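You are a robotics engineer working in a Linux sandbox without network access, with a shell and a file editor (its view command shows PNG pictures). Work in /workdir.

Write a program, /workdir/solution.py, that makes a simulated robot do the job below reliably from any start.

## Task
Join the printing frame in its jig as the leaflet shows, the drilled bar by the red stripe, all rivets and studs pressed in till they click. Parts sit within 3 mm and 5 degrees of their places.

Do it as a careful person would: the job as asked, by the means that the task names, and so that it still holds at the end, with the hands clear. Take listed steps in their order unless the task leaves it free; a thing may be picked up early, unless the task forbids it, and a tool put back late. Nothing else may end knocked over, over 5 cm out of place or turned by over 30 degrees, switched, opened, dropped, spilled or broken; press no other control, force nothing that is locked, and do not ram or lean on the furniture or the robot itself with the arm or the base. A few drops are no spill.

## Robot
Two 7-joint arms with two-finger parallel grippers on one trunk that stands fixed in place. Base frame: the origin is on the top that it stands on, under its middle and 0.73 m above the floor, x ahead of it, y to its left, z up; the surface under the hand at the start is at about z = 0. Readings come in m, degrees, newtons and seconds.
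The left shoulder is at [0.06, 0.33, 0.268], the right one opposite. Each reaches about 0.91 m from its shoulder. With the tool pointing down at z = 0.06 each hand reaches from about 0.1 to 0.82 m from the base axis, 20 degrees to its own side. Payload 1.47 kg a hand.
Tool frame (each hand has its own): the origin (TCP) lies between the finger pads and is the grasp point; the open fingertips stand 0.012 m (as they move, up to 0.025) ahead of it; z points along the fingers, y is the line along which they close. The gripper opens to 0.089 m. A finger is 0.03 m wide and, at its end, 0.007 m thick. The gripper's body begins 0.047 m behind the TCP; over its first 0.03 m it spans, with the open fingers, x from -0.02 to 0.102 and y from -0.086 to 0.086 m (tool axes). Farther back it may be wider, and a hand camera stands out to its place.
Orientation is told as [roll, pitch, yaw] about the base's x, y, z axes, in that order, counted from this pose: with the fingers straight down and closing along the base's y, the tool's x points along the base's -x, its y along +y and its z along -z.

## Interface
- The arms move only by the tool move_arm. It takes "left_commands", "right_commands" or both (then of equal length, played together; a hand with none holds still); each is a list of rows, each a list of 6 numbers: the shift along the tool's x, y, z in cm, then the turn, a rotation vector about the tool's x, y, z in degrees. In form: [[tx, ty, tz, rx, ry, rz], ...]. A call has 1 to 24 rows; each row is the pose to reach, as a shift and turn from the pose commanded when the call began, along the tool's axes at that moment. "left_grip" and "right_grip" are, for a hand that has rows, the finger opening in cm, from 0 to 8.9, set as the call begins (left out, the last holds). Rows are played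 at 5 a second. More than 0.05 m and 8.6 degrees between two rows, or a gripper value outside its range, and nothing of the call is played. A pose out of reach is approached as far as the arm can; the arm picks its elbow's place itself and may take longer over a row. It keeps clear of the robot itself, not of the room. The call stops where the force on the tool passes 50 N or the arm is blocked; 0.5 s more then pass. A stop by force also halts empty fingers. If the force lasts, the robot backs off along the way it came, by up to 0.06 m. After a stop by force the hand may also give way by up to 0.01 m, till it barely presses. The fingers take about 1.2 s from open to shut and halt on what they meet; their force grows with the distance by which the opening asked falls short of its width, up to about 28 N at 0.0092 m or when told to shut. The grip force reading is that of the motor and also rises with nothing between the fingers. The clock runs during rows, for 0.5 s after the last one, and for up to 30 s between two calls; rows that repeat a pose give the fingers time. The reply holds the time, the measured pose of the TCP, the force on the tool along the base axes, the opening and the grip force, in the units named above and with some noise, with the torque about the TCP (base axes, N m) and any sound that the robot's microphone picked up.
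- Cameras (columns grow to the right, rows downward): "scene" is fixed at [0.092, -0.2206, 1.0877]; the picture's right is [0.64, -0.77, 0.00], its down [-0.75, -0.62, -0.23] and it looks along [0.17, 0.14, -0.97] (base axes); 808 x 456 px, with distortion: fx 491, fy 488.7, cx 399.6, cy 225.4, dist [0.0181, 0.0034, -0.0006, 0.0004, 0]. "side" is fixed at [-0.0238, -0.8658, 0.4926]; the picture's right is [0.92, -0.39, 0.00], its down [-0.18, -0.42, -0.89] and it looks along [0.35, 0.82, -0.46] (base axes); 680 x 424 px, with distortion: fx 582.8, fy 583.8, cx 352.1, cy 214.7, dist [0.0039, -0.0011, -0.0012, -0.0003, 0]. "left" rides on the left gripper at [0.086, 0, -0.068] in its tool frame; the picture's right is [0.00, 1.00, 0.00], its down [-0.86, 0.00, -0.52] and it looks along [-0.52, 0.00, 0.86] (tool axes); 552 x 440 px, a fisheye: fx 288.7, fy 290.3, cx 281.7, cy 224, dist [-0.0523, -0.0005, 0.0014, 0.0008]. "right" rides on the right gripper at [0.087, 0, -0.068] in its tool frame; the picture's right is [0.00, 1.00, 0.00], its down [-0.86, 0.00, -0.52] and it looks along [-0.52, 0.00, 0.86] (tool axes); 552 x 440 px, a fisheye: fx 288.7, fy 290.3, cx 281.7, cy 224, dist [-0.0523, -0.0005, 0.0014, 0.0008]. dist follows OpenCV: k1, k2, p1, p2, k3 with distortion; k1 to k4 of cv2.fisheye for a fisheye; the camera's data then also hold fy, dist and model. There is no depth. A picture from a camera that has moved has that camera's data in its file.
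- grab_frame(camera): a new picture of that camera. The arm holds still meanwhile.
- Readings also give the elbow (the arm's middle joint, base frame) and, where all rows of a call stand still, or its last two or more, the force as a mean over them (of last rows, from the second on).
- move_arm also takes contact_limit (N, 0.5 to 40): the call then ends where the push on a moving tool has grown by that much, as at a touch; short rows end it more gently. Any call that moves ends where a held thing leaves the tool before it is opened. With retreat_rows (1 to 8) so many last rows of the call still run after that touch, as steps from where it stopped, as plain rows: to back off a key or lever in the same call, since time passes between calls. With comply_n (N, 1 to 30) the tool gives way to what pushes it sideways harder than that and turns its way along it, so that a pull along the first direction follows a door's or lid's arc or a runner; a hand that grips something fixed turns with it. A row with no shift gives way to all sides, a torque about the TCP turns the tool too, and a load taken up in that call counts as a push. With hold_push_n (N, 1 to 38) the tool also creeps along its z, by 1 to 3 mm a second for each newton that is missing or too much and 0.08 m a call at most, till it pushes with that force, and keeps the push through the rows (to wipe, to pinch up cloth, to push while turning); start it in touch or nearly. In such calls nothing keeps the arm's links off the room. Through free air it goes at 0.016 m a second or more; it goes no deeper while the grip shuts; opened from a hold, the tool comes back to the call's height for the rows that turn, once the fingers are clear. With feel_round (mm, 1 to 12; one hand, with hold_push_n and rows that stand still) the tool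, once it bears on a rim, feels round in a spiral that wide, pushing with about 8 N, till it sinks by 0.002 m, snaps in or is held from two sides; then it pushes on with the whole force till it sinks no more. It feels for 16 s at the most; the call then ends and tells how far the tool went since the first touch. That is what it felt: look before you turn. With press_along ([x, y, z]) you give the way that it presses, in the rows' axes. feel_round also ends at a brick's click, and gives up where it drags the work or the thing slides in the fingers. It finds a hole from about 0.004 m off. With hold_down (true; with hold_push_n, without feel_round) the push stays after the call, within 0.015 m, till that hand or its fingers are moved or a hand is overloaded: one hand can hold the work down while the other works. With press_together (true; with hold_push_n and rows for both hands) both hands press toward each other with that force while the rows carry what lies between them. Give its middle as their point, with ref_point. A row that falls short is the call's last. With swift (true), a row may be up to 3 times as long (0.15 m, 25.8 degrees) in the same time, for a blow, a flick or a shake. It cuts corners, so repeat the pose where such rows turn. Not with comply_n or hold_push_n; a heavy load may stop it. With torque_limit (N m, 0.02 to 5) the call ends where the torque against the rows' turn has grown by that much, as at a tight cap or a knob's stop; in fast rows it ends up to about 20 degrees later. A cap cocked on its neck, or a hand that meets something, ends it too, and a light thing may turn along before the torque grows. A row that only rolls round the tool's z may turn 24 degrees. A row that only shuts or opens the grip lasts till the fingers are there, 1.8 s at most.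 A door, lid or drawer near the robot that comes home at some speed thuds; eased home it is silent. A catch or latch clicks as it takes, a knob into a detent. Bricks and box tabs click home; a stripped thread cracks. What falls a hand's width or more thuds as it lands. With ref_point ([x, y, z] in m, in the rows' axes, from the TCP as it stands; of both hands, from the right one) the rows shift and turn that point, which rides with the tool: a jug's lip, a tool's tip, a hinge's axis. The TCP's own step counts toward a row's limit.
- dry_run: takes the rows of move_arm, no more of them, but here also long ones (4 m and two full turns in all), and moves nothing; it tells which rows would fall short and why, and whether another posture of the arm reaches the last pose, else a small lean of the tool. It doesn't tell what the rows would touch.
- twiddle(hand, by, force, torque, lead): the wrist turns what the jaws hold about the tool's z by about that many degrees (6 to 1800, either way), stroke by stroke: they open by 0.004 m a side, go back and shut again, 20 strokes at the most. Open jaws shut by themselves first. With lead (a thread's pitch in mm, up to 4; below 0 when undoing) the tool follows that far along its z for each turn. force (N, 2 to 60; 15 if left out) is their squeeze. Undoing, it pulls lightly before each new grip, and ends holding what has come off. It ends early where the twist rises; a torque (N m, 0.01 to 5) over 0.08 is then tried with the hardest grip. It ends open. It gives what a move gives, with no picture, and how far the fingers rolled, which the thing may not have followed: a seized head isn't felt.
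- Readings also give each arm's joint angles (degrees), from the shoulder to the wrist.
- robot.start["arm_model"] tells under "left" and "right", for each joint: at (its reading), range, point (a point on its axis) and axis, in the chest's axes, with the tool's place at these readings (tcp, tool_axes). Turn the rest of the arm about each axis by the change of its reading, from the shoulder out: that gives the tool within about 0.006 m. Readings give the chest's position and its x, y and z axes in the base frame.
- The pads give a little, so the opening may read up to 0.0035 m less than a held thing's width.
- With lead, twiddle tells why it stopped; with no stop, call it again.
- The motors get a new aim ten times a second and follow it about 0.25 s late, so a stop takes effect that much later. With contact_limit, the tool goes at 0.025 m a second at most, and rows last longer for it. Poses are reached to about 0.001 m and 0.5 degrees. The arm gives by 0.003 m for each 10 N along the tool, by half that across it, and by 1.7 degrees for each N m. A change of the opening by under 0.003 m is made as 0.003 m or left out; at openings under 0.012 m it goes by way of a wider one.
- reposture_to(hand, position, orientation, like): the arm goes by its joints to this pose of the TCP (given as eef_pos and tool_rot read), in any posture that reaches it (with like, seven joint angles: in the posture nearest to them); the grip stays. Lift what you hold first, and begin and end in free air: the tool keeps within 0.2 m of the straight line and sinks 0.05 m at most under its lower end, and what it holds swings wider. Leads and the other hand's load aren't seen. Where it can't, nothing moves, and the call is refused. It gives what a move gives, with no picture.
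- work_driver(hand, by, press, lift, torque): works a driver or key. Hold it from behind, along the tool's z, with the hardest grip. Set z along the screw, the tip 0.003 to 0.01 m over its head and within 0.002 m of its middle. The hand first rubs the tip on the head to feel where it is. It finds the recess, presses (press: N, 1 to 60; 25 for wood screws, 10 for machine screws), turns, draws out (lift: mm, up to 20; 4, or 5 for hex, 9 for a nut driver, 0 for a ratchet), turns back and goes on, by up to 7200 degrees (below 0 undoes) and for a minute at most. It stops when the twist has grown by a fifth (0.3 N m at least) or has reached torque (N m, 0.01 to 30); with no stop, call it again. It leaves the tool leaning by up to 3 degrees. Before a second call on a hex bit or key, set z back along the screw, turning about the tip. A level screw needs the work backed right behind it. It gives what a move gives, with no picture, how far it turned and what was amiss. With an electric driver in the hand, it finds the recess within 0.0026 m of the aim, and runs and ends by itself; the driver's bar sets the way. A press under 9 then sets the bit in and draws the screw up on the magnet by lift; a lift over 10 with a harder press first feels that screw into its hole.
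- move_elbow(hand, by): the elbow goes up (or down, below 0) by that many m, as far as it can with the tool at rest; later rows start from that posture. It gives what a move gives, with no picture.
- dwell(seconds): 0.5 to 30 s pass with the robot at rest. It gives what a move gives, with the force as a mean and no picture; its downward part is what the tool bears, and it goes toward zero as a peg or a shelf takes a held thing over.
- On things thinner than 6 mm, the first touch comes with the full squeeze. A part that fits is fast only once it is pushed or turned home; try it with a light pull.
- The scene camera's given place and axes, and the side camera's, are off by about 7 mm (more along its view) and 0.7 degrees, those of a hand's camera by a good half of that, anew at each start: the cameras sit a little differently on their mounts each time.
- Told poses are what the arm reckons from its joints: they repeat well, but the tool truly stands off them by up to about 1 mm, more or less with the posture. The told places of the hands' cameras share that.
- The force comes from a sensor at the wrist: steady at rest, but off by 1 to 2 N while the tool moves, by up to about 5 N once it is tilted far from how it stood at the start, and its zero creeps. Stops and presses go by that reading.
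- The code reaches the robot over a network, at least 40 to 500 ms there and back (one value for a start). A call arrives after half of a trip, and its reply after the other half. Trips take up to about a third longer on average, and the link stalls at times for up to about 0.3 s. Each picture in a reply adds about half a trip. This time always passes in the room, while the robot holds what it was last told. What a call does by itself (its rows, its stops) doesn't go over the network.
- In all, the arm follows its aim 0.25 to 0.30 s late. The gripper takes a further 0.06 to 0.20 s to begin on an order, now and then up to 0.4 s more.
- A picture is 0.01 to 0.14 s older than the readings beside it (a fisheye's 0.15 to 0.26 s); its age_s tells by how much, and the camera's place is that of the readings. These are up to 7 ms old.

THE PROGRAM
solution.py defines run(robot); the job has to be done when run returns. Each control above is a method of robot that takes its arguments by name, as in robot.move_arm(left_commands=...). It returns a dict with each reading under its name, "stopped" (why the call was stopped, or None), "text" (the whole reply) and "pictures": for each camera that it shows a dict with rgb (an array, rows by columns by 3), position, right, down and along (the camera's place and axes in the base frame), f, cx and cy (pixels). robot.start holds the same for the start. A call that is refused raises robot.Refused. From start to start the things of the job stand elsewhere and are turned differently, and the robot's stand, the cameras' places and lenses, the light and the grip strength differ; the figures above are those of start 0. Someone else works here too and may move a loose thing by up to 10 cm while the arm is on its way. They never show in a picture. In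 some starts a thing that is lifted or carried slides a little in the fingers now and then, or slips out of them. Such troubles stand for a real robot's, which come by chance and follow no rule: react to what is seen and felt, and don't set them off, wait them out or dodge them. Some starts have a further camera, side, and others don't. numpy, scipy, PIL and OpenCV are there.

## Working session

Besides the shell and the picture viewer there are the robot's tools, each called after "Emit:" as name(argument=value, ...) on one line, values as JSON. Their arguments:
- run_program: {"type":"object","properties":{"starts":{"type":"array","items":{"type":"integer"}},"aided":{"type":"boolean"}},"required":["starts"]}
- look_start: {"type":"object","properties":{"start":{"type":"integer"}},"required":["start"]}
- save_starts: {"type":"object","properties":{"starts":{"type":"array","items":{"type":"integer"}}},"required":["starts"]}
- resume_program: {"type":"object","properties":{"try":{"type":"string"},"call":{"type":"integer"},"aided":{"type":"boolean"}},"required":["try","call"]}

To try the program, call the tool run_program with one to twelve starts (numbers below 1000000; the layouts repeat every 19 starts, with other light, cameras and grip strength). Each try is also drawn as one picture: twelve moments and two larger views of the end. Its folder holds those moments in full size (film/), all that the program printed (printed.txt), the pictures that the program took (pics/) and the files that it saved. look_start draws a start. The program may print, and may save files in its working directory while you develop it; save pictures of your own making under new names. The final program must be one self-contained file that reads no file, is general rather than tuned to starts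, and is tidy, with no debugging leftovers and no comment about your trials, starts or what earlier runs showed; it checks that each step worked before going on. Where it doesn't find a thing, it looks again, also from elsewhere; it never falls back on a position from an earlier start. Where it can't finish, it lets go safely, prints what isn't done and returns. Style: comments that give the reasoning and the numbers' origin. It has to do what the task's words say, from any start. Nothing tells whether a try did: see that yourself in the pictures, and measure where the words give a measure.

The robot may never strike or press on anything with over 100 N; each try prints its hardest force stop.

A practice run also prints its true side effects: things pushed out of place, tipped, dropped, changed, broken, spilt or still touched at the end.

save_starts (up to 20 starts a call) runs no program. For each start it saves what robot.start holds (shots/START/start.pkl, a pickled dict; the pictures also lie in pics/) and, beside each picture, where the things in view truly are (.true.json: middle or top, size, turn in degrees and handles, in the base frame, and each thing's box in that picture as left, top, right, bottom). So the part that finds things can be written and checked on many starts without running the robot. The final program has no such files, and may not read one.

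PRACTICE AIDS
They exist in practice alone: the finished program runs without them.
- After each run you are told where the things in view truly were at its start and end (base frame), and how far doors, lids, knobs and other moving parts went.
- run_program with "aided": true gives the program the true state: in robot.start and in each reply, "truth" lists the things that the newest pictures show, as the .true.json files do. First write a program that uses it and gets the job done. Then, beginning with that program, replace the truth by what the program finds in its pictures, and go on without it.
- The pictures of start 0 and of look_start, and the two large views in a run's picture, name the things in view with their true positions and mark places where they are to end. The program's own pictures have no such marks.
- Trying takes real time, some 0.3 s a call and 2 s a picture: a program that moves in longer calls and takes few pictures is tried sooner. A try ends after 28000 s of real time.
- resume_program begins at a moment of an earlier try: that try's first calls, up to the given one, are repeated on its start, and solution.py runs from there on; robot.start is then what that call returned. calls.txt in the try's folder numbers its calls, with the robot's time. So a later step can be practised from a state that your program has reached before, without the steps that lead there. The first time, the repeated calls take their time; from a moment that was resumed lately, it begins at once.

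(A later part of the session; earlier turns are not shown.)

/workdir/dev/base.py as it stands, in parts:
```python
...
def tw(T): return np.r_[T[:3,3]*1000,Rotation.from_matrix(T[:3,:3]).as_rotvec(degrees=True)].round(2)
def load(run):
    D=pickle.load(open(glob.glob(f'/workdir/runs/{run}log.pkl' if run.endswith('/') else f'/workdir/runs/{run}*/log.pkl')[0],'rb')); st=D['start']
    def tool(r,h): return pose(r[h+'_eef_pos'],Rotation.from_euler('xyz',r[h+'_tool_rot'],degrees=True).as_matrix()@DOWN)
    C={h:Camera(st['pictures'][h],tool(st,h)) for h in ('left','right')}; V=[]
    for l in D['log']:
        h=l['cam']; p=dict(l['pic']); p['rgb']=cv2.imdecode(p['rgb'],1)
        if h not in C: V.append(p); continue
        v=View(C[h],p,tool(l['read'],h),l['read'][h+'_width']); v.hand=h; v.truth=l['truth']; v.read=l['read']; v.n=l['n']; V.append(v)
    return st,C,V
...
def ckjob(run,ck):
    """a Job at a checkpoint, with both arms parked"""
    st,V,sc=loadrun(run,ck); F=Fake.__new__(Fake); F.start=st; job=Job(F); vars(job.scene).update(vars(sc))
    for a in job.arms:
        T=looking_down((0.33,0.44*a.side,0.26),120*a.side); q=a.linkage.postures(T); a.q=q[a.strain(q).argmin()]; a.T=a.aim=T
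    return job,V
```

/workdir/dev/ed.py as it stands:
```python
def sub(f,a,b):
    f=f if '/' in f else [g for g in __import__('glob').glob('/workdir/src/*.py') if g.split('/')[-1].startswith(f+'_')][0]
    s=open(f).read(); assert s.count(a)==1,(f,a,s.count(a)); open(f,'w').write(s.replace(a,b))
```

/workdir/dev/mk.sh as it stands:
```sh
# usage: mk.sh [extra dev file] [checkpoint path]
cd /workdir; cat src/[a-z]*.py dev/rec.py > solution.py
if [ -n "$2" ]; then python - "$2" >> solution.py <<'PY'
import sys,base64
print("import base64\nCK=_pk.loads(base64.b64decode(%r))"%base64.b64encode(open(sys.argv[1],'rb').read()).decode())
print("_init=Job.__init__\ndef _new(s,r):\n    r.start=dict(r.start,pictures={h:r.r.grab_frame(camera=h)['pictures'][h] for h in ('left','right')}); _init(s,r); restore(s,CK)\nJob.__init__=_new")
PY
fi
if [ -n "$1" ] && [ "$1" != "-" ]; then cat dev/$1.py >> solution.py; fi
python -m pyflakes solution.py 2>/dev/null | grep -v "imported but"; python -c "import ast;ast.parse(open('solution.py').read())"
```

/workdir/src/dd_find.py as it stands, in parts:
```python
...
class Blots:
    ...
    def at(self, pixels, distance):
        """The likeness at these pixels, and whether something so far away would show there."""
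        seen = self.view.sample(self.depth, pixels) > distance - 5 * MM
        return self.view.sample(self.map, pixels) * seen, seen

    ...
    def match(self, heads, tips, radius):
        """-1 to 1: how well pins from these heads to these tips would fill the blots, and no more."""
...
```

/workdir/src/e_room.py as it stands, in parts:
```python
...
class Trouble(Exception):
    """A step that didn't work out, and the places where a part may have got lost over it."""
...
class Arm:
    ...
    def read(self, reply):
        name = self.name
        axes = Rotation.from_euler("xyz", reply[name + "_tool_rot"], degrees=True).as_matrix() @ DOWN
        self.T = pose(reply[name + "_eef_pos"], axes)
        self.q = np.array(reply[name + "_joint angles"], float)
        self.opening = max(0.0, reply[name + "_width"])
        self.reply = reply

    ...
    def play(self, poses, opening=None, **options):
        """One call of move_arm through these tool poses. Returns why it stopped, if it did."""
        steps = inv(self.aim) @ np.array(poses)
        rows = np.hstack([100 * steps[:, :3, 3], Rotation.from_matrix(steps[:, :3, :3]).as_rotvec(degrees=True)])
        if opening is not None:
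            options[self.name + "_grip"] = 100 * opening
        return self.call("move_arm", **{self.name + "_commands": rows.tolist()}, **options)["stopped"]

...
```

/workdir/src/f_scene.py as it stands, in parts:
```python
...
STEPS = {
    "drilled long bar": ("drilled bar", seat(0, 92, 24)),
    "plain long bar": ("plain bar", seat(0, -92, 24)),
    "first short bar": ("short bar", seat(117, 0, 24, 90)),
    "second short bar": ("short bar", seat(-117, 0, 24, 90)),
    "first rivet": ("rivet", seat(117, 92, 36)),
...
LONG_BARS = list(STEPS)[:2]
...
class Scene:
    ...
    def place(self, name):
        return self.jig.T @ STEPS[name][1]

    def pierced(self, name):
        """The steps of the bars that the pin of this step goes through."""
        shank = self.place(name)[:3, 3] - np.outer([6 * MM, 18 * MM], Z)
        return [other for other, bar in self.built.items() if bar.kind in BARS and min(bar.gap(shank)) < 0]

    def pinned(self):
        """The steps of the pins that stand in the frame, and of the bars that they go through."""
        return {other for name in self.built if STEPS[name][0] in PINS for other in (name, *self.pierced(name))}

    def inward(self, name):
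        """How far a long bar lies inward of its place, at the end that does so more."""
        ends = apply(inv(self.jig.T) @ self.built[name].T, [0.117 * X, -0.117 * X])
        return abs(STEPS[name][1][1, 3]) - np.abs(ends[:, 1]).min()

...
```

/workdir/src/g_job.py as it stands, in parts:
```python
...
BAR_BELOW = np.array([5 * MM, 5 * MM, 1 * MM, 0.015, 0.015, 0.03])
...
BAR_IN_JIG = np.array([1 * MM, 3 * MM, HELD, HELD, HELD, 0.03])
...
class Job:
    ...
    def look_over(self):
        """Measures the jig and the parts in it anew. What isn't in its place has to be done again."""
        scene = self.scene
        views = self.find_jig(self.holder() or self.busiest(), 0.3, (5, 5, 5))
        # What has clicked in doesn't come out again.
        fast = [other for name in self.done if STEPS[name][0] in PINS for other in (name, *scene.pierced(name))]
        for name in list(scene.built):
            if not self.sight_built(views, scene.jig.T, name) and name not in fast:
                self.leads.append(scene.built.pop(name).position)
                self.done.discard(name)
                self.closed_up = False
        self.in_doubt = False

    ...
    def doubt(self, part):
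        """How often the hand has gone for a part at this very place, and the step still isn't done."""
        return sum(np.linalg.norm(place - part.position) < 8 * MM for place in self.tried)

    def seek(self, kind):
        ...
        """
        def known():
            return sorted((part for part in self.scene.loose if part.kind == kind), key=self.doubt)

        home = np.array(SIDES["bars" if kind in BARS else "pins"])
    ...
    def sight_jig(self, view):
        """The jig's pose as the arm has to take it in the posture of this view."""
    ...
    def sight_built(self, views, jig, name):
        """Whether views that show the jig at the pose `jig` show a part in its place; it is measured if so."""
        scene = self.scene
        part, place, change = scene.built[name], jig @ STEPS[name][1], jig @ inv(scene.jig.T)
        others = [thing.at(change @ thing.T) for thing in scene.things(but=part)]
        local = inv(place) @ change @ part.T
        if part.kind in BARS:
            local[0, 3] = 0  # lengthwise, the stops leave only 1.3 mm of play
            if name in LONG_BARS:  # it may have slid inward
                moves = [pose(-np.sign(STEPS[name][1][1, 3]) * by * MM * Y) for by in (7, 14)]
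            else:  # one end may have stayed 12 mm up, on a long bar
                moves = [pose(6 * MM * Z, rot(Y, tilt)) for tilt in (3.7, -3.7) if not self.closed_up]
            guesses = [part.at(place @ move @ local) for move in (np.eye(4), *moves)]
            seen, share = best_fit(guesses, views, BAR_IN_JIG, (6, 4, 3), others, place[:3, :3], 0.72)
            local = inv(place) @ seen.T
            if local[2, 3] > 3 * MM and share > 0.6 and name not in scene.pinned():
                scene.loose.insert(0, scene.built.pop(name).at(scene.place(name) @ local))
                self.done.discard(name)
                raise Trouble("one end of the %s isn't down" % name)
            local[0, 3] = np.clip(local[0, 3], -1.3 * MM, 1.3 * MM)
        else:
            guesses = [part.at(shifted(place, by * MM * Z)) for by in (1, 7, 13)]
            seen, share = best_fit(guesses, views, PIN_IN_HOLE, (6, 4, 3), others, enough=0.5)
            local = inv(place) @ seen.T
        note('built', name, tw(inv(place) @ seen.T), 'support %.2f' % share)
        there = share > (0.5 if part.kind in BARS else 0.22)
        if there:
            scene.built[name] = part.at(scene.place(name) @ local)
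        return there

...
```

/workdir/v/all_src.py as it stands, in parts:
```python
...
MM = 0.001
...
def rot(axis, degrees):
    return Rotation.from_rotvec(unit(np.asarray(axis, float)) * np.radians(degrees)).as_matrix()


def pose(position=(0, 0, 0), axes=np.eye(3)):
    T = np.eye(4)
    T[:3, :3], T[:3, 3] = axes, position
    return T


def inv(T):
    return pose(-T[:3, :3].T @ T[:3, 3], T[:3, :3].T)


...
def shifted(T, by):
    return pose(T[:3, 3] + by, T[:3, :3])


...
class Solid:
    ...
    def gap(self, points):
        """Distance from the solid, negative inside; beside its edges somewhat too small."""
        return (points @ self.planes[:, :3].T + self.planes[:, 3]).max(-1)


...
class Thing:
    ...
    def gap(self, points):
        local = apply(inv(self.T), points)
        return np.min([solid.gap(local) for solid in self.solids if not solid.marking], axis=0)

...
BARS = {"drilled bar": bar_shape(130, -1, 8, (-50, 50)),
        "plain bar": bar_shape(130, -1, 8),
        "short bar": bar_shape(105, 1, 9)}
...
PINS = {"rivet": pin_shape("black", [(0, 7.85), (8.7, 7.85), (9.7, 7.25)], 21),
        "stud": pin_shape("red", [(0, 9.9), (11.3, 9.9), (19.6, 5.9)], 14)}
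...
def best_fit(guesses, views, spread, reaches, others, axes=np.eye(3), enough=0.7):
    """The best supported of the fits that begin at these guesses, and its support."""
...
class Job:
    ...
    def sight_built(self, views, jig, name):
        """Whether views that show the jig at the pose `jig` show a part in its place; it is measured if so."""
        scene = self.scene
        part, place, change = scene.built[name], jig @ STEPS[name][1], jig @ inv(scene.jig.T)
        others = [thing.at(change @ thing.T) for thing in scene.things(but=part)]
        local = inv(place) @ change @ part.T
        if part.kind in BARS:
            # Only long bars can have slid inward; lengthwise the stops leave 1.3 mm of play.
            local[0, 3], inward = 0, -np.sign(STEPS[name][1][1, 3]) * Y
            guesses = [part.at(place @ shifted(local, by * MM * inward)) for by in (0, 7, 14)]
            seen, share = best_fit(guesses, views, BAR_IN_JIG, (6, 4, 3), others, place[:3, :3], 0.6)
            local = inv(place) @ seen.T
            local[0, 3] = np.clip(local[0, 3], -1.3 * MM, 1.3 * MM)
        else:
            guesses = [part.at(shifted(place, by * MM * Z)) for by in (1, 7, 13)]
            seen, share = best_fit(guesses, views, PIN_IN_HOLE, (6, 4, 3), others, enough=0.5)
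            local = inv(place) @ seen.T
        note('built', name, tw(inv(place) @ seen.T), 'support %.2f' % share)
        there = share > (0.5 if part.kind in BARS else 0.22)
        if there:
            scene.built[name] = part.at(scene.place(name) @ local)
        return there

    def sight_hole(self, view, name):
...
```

```bash
cd /workdir && python - <<'E'
exec(open('dev/ed.py').read())
sub('g','''            local[0, 3] = 0  # lengthwise, the stops leave only 1.3 mm of play
            if name in LONG_BARS:  # it may have slid inward
                moves = [pose(-np.sign(STEPS[name][1][1, 3]) * by * MM * Y) for by in (7, 14)]
            else:  # one end may have stayed 12 mm up, on a long bar
                moves = [pose(6 * MM * Z, rot(Y, tilt)) for tilt in (3.7, -3.7) if not self.closed_up]
            guesses = [part.at(place @ move @ local) for move in (np.eye(4), *moves)]
            seen, share = best_fit(guesses, views, BAR_IN_JIG, (6, 4, 3), others, place[:3, :3], 0.72)
            local = inv(place) @ seen.T
            if local[2, 3] > 3 * MM and share > 0.6 and name not in scene.pinned():
                scene.loose.insert(0, scene.built.pop(name).at(scene.place(name) @ local))
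                self.done.discard(name)
                raise Trouble("one end of the %s isn't down" % name)
            local[0, 3] = np.clip(local[0, 3], -1.3 * MM, 1.3 * MM)
''','''            # Only long bars can have slid inward; lengthwise the stops leave 1.3 mm of play.
            local[0, 3], inward = 0, -np.sign(STEPS[name][1][1, 3]) * Y
            guesses = [part.at(place @ shifted(local, by * MM * inward)) for by in (0, 7, 14) if inward.any() or not by]
            seen, share = best_fit(guesses, views, BAR_IN_JIG, (6, 4, 3), others, place[:3, :3], 0.6)
            if part.kind == "short bar" and not self.closed_up and name not in scene.pinned(scene.built):
                # One end may have stayed 12 mm up, on a long bar. It is then taken out again.
                guesses = [part.at(place @ pose(6 * MM * Z, rot(Y, tilt)) @ local) for tilt in (3.7, -3.7)]
                tilted, more = best_fit(guesses, views, BAR_BELOW, (6, 4, 3), others, place[:3, :3])
                note('tilted', tw(inv(place) @ tilted.T), 'support %.2f against %.2f' % (more, share))
                if more > max(share + 0.08, 0.6) and (tilted.position - place[:3, 3])[2] > 3 * MM:
                    scene.loose.insert(0, scene.built.pop(name).at(inv(change) @ tilted.T))
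                    self.done.discard(name)
                    raise Trouble("one end of the %s isn't down" % name)
            local = inv(place) @ seen.T
            local[0, 3] = np.clip(local[0, 3], -1.3 * MM, 1.3 * MM)
''')
sub('f','''    def pinned(self):
        """The steps of the pins that stand in the frame, and of the bars that they go through."""
        return {other for name in self.built if STEPS[name][0] in PINS for other in (name, *self.pierced(name))}
''','''    def pinned(self, names):
        """Of these steps, those of pins, and with them the steps of the bars that they go through."""
        return {other for name in names if STEPS[name][0] in PINS for other in (name, *self.pierced(name))}
''')
sub('g','''        # What has clicked in doesn't come out again.
        fast = [other for name in self.done if STEPS[name][0] in PINS for other in (name, *scene.pierced(name))]
''','''        fast = scene.pinned(self.done)  # what has clicked in doesn't come out again
''')
sub('g','''            return sorted((part for part in self.scene.loose if part.kind == kind), key=self.doubt)
''','''            return sorted((part for part in self.scene.loose if part.kind == kind), key=rank)
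''')
sub('g','''        def known():
''','''        def rank(part):  # a bar that lies on the jig is in the way of any other
            return self.doubt(part) - 3 * (kind in BARS and self.scene.jig.gap(part.position) < 0.03)

        def known():
''')
E
cat > dev/t_tilt.py <<'E'
exec(open('/workdir/dev/base.py').read())
import re
# post-placement views of short bars: flat against tilted
for d in sorted(glob.glob('/workdir/runs/020_*')+glob.glob('/workdir/runs/019_*')):
    run=d.split('/')[-1]+'/'
    lines=open(d+'/trace.txt').read().split('\n')
    ns=[]
    for i,l in enumerate(lines):
        m=re.match(r'  # (\d+) built (\w+ short bar)',l)
        if m and '=====' in lines[i+1] and os.path.exists(d+'/ck_%s.pkl'%m.group(1)) and 'jig' in lines[i-1]: ns.append((int(m.group(1)),m.group(2)))
    for n,name in ns[:2]:
        job,V=ckjob(run,n); v=[v for v in V if getattr(v,'n',None)==n][0]
        note=lambda *a: print(run,n,*a) if a[0]=='tilted' else None
        try: job.sight_built([v],job.sight_jig(v),name)
        except Trouble as t: print('   ->',t)
E
time python dev/t_tilt.py 2>&1 | tail -60
```

```text
real	2m8.831s
user	0m36.522s
sys	0m50.920s
```

```bash
cd /workdir && sed -i 's/print(run,n,\*a) if a\[0\]==.tilted. else None/print(run,n,*a) if a[0] in ("tilted","built") else None/' dev/t_tilt.py && sed -i "s/glob.glob('\/workdir\/runs\/020_\*')+glob.glob('\/workdir\/runs\/019_\*')/glob.glob('\/workdir\/runs\/020_start8[2-5]')/" dev/t_tilt.py && grep -n "^def ckjob" -A6 dev/base.py && OMP_NUM_THREADS=1 OPENBLAS_NUM_THREADS=1 python dev/t_tilt.py 2>&1 | tail -30; sed -n 156,161p runs/020_start84/trace.txt | cut -c1-100
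```

```text
91:def ckjob(run,ck):
92-    """a Job at a checkpoint, with both arms parked"""
93-    st,V,sc=loadrun(run,ck); F=Fake.__new__(Fake); F.start=st; job=Job(F); vars(job.scene).update(vars(sc))
94-    for a in job.arms:
95-        T=looking_down((0.33,0.44*a.side,0.26),120*a.side); q=a.linkage.postures(T); a.q=q[a.strain(q).argmin()]; a.T=a.aim=T
96-    return job,V
  [116 dwel r t=236/258 p=[330.2, -440.0, 260.4] r=[0.1, -0.2, -59.9] F=[-0.1, -0.1, 0.1] w=88.7/0 q
  [117 picture 26 left]
  # 117 jig [0.2, 0.3, 0.4, 0.1, -0.1, -0.1] support 0.88
  # 117 built first short bar [-0.2, -0.3, 0.0, -0.0, -0.0, -179.8] support 0.89
  # 117 ===== second short bar 1 t=236
  # 117 take short bar [-13.0, -0.0, 21.0] [0. 0. 1.] opening 44.0 tool [-0.  0. -1.]
```

```bash
cd /workdir && cat dev/t_tilt.py; OMP_NUM_THREADS=1 python dev/t_tilt.py; echo rc $?
```

```text
exec(open('/workdir/dev/base.py').read())
import re
# post-placement views of short bars: flat against tilted
for d in sorted(glob.glob('/workdir/runs/020_start8[2-5]')):
    run=d.split('/')[-1]+'/'
    lines=open(d+'/trace.txt').read().split('\n')
    ns=[]
    for i,l in enumerate(lines):
        m=re.match(r'  # (\d+) built (\w+ short bar)',l)
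        if m and '=====' in lines[i+1] and os.path.exists(d+'/ck_%s.pkl'%m.group(1)) and 'jig' in lines[i-1]: ns.append((int(m.group(1)),m.group(2)))
    for n,name in ns[:2]:
        job,V=ckjob(run,n); v=[v for v in V if getattr(v,'n',None)==n][0]
        note=lambda *a: print(run,n,*a) if a[0] in ("tilted","built") else None
        try: job.sight_built([v],job.sight_jig(v),name)
        except Trouble as t: print('   ->',t)
rc 137bash:  9714 Killed                     OMP_NUM_THREADS=1 python dev/t_tilt.py
```

```bash
cd /workdir; free -m; cat /sys/fs/cgroup/memory.max 2>/dev/null; ls -la runs/020_start8[2-5]/log.pkl; df -h /workdir | tail -1; grep -n "tilted\|def pinned\|def inward\|self.clicks\|def rank" src/*.py | cut -c1-140
```

```text
               total        used        free      shared  buff/cache   available
Mem:            3987         255        3832          13          46        3731
Swap:              0           0           0
-rw-r--r-- 1 agent agent  32413299 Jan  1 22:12 runs/020_start82/log.pkl
-rw-r--r-- 1 agent agent  27551818 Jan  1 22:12 runs/020_start83/log.pkl
-rw-r--r-- 1 agent agent 254073094 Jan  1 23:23 runs/020_start84/log.pkl
-rw-r--r-- 1 agent agent  35423962 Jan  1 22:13 runs/020_start85/log.pkl
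/dev/vda        252G  7.8G   74G  10% /
src/dd_find.py:85:    def ranked(xs, ys, yaws):
src/e_room.py:136:        self.clicks = 0  # that were heard during its moves
src/e_room.py:156:        self.clicks += bool(re.search(r"heard:.*(snap|click)", reply["text"]))
src/f_scene.py:56:    def pinned(self, names):
src/f_scene.py:60:    def inward(self, name):
src/g_job.py:210:        def rank(part):  # a bar that lies on the jig is in the way of any other
src/g_job.py:272:                tilted, more = best_fit(guesses, views, BAR_BELOW, (6, 4, 3), others, place[:3, :3])
src/g_job.py:273:                note('tilted', tw(inv(place) @ tilted.T), 'support %.2f against %.2f' % (more, share))
src/g_job.py:274:                if more > max(share + 0.08, 0.6) and (tilted.position - place[:3, 3])[2] > 3 * MM:
src/g_job.py:275:                    scene.loose.insert(0, scene.built.pop(name).at(inv(change) @ tilted.T))
```

```bash
cd /workdir && python - <<'E'
exec(open('dev/ed.py').read())
sub('dev/base.py',"    for l in D['log']:\n","    for l in D['log']:\n        if ONLY is not None and l['n'] not in ONLY: continue\n")
sub('dev/base.py',"def load(run):","ONLY=None\ndef load(run):")
sub('dev/t_tilt.py',"        job,V=ckjob","        ONLY=[n]; job,V=ckjob")
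E
OMP_NUM_THREADS=1 timeout 400 python -u dev/t_tilt.py; echo rc $?
```

```text
020_start82/ 116 tilted [-0.02 -0.62  2.34  0.03  1.34 -0.02] support 0.82 against 0.90
020_start82/ 116 built first short bar [ 0.47 -0.67  0.   -0.   -0.   -0.01] support 0.90
020_start82/ 169 tilted [  0.43   0.36   2.77  -2.17  -0.18 179.84] support 0.78 against 0.88
020_start82/ 169 built second short bar [ -0.05   0.43  -0.     0.    -0.   179.94] support 0.88
020_start83/ 116 tilted [ 1.02 -0.34  2.93 -0.02 -2.11  0.1 ] support 0.75 against 0.88
020_start83/ 116 built first short bar [ 0.69 -0.47  0.   -0.   -0.   -0.06] support 0.88
020_start83/ 139 tilted [ 0.18  0.35  2.   -0.19 -1.24  0.1 ] support 0.82 against 0.89
020_start83/ 139 built second short bar [-0.05  0.44 -0.   -0.    0.    0.21] support 0.89
020_start84/ 117 tilted [  -0.4    -0.21    1.9    -2.29   -0.01 -179.88] support 0.81 against 0.89
020_start84/ 117 built first short bar [  -0.17   -0.29    0.     -0.     -0.   -179.83] support 0.89
020_start84/ 148 tilted [ -0.59   0.53   6.26  -6.3    0.32 179.76] support 0.91 against 0.64
   -> one end of the second short bar isn't down
020_start85/ 145 tilted [-0.02  0.13  2.18 -0.02 -1.29  0.13] support 0.81 against 0.90
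020_start85/ 145 built first short bar [-0.34  0.07  0.   -0.    0.    0.04] support 0.90
020_start85/ 168 tilted [ -0.06   0.27   2.37   1.74   0.13 179.87] support 0.82 against 0.89
020_start85/ 168 built second short bar [  0.37   0.35  -0.    -0.     0.   179.81] support 0.89
rc 0
```

```bash
cd /workdir && python - <<'E'
exec(open('dev/ed.py').read())
sub('g',' for by in (0, 7, 14) if inward.any() or not by]',' for by in (0, 7, 14)]')
E
sh dev/mk.sh - runs/020_start84/ck_148.pkl; sed -n 145,151p runs/020_start84/calls.txt | cut -c1-120
```

```text
145 289.4 s move_arm
146 290.6 s move_arm
147 291.8 s dwell
148 292.1 s grab_frame
149 293.9 s move_arm
150 297.2 s reposture_to
151 298.5 s dwell
```

Emit:
resume_program(try="020_start84", call=148)

```text
start 84: the program ran to its end; ended at 1221 s after 472 calls; force stops 0; side effects: none; picture: runs/021_start84/film.png
truly, at the start (base frame, m): frame jig middle [0.358, -0.061, 0.015], turned -90.0 degrees; short bar middle [0.326, 0.361, 0.021], turned -1.0 degrees; drilled long bar middle [0.325, 0.303, 0.021], turned -1.0 degrees; short bar middle [0.325, 0.245, 0.021], turned -1.0 degrees; plain long bar middle [0.324, 0.187, 0.021], turned -1.0 degrees; black push rivet middle [0.293, -0.331, 0.028], turned -90.0 degrees; black push rivet middle [0.331, -0.454, 0.007], turned -101.0 degrees; black push rivet middle [0.349, -0.268, 0.007], turned -178.0 degrees; black push rivet middle [0.376, -0.456, 0.016], turned -73.0 degrees; red register stud middle [0.423, -0.331, 0.036], turned -90.0 degrees; red register stud middle [0.423, -0.391, 0.036], turned -90.0 degrees; rivet board middle [0.358, -0.361, 0.017], turned -90.0 degrees; frame leaflet middle [0.615, -0.081, 0.133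], turned -96.0 degrees; timber board middle [0.328, 0.274, 0.009], turned -91.0 degrees
truly, at the end (base frame, m): frame jig middle [0.358, -0.061, 0.015], turned -90.0 degrees; short bar middle [0.359, 0.057, 0.024], turned 180.0 degrees; drilled long bar middle [0.451, -0.06, 0.024], turned 90.0 degrees; short bar middle [0.359, -0.178, 0.024], turned -180.0 degrees; plain long bar middle [0.267, -0.06, 0.024], turned 90.0 degrees; black push rivet middle [0.451, -0.177, 0.031], turned -80.0 degrees; black push rivet middle [0.451, 0.057, 0.031], turned 114.0 degrees; black push rivet middle [0.267, 0.057, 0.031], turned 39.0 degrees; black push rivet middle [0.267, -0.177, 0.031], turned 86.0 degrees; red register stud middle [0.451, -0.01, 0.039], turned -101.0 degrees; red register stud middle [0.451, -0.11, 0.039], turned -98.0 degrees; rivet board middle [0.358, -0.361, 0.017], turned -90.0 degrees; timber board middle [0.328, 0.274, 0.009], turned -91.0 degrees
first rivet: the short bars don't hold the long ones apart
first rivet: one end of the second short bar isn't down
third rivet: the rivet isn't where it was
The frame is joined.
```

```bash
cd /workdir && sh dev/mk.sh - && rm -rf v/src_backup_9 && cp -r src v/src_backup_9 && awk '/===== first rivet 1/,/===== first rivet 3/' runs/021_start84/trace.txt | grep "#" | cut -c1-130 | head -40
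```

```text
  # 148 ===== first rivet 1 t=292
  # 152 jig [0.7, 0.4, 0.2, -0.2, -0.1, -0.2] support 0.89
  # 154 shoved 12.241049457531235
  # 158 jig [0.4, 0.5, 1.1, 0.2, -0.2, -0.1] support 0.84
  # 158 built plain long bar [0.4, 7.0, -0.0, 0.0, 0.0, 176.8] support 0.89
  # 158 TROUBLE the short bars don't hold the long ones apart
  # 158 ===== first rivet 2 t=314
  # 167 built drilled long bar [0.6, -0.3, 0.0, -0.0, 0.0, -179.7] support 0.89
  # 167 built plain long bar [0.0, 6.8, -0.0, 0.0, 0.0, 176.8] support 0.90
  # 167 tilted [0.7, -0.3, 0.7, -0.8, -0.4, -180.0] support 0.84 against 0.85
  # 167 built first short bar [0.6, -0.5, 0.0, -0.0, -0.0, -179.8] support 0.85
  # 167 tilted [-3.8, 0.0, 6.6, -6.2, -2.3, 179.4] support 0.65 against 0.32
  # 167 TROUBLE one end of the second short bar isn't down
  # 167 ===== second short bar 2 t=328
  # 176 built drilled long bar [0.5, -0.3, 0.0, -0.0, 0.0, -179.7] support 0.84
  # 176 built plain long bar [-0.0, 6.9, -0.0, 0.0, 0.0, 176.8] support 0.87
  # 176 tilted [0.6, -0.5, -0.4, -0.8, 0.8, -180.0] support 0.81 against 0.81
  # 176 built first short bar [0.6, -0.4, 0.0, -0.0, 0.0, -179.9] support 0.81
  # 180 jig [-0.1, 0.1, 0.7, 0.0, -0.1, -0.1] support 0.83
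  # 182 shoved 8.575270015892382
  # 186 jig [0.0, -0.0, 0.7, 0.0, -0.1, -0.1] support 0.83
  # 186 built drilled long bar [0.4, 1.0, 0.0, -0.0, -0.0, 180.0] support 0.86
  # 190 jig [0.2, 0.3, 0.2, -0.2, -0.0, -0.1] support 0.88
  # 192 shoved 12.545608097048115
  # 196 jig [0.2, 0.3, -0.1, -0.1, -0.0, -0.1] support 0.89
  # 196 built plain long bar [0.2, -0.9, -0.0, -0.0, -0.0, -180.0] support 0.82
  # 196 take short bar [-12.8, 0.0, 22.0] [ 0. -0.  1.] opening 44.0 tool [ 0.07 -0.   -1.  ]
  # 200 below [-0.7  0.4 -0.4] [-0.0, 0.3, -0.2] support 0.69
  # 203 width 26.0 of 26.0
  # 208 in hand [8.8 0.2 2.3] [0.0, 1.3, -0.2] support 0.60
  # 208 jig [-0.4, -0.1, 0.8, -0.1, 0.1, -0.1] support 0.86
  # 211 in hand [ 9.3 -0.2 -0.5] [-0.0, -1.5, 0.2] support 0.82
  # 211 jig [0.1, -0.1, 0.8, -0.0, -0.0, -0.0] support 0.87
  # 213 down out 1.0 aside 0.0 [ 0.6 -0.5 -0.5]
  # 214 slid [-0.3, -0.7, 0.2, 0.1, -0.1, 0.1]
  # 219 jig [-0.3, -0.0, 0.8, 0.1, -0.1, -0.1] support 0.80
  # 219 tilted [-0.1, 0.2, 1.9, 2.8, 0.0, -179.9] support 0.76 against 0.87
  # 219 built second short bar [0.3, 0.4, -0.0, 0.0, 0.0, -179.8] support 0.87
  # 219 ===== first rivet 3 t=422
```

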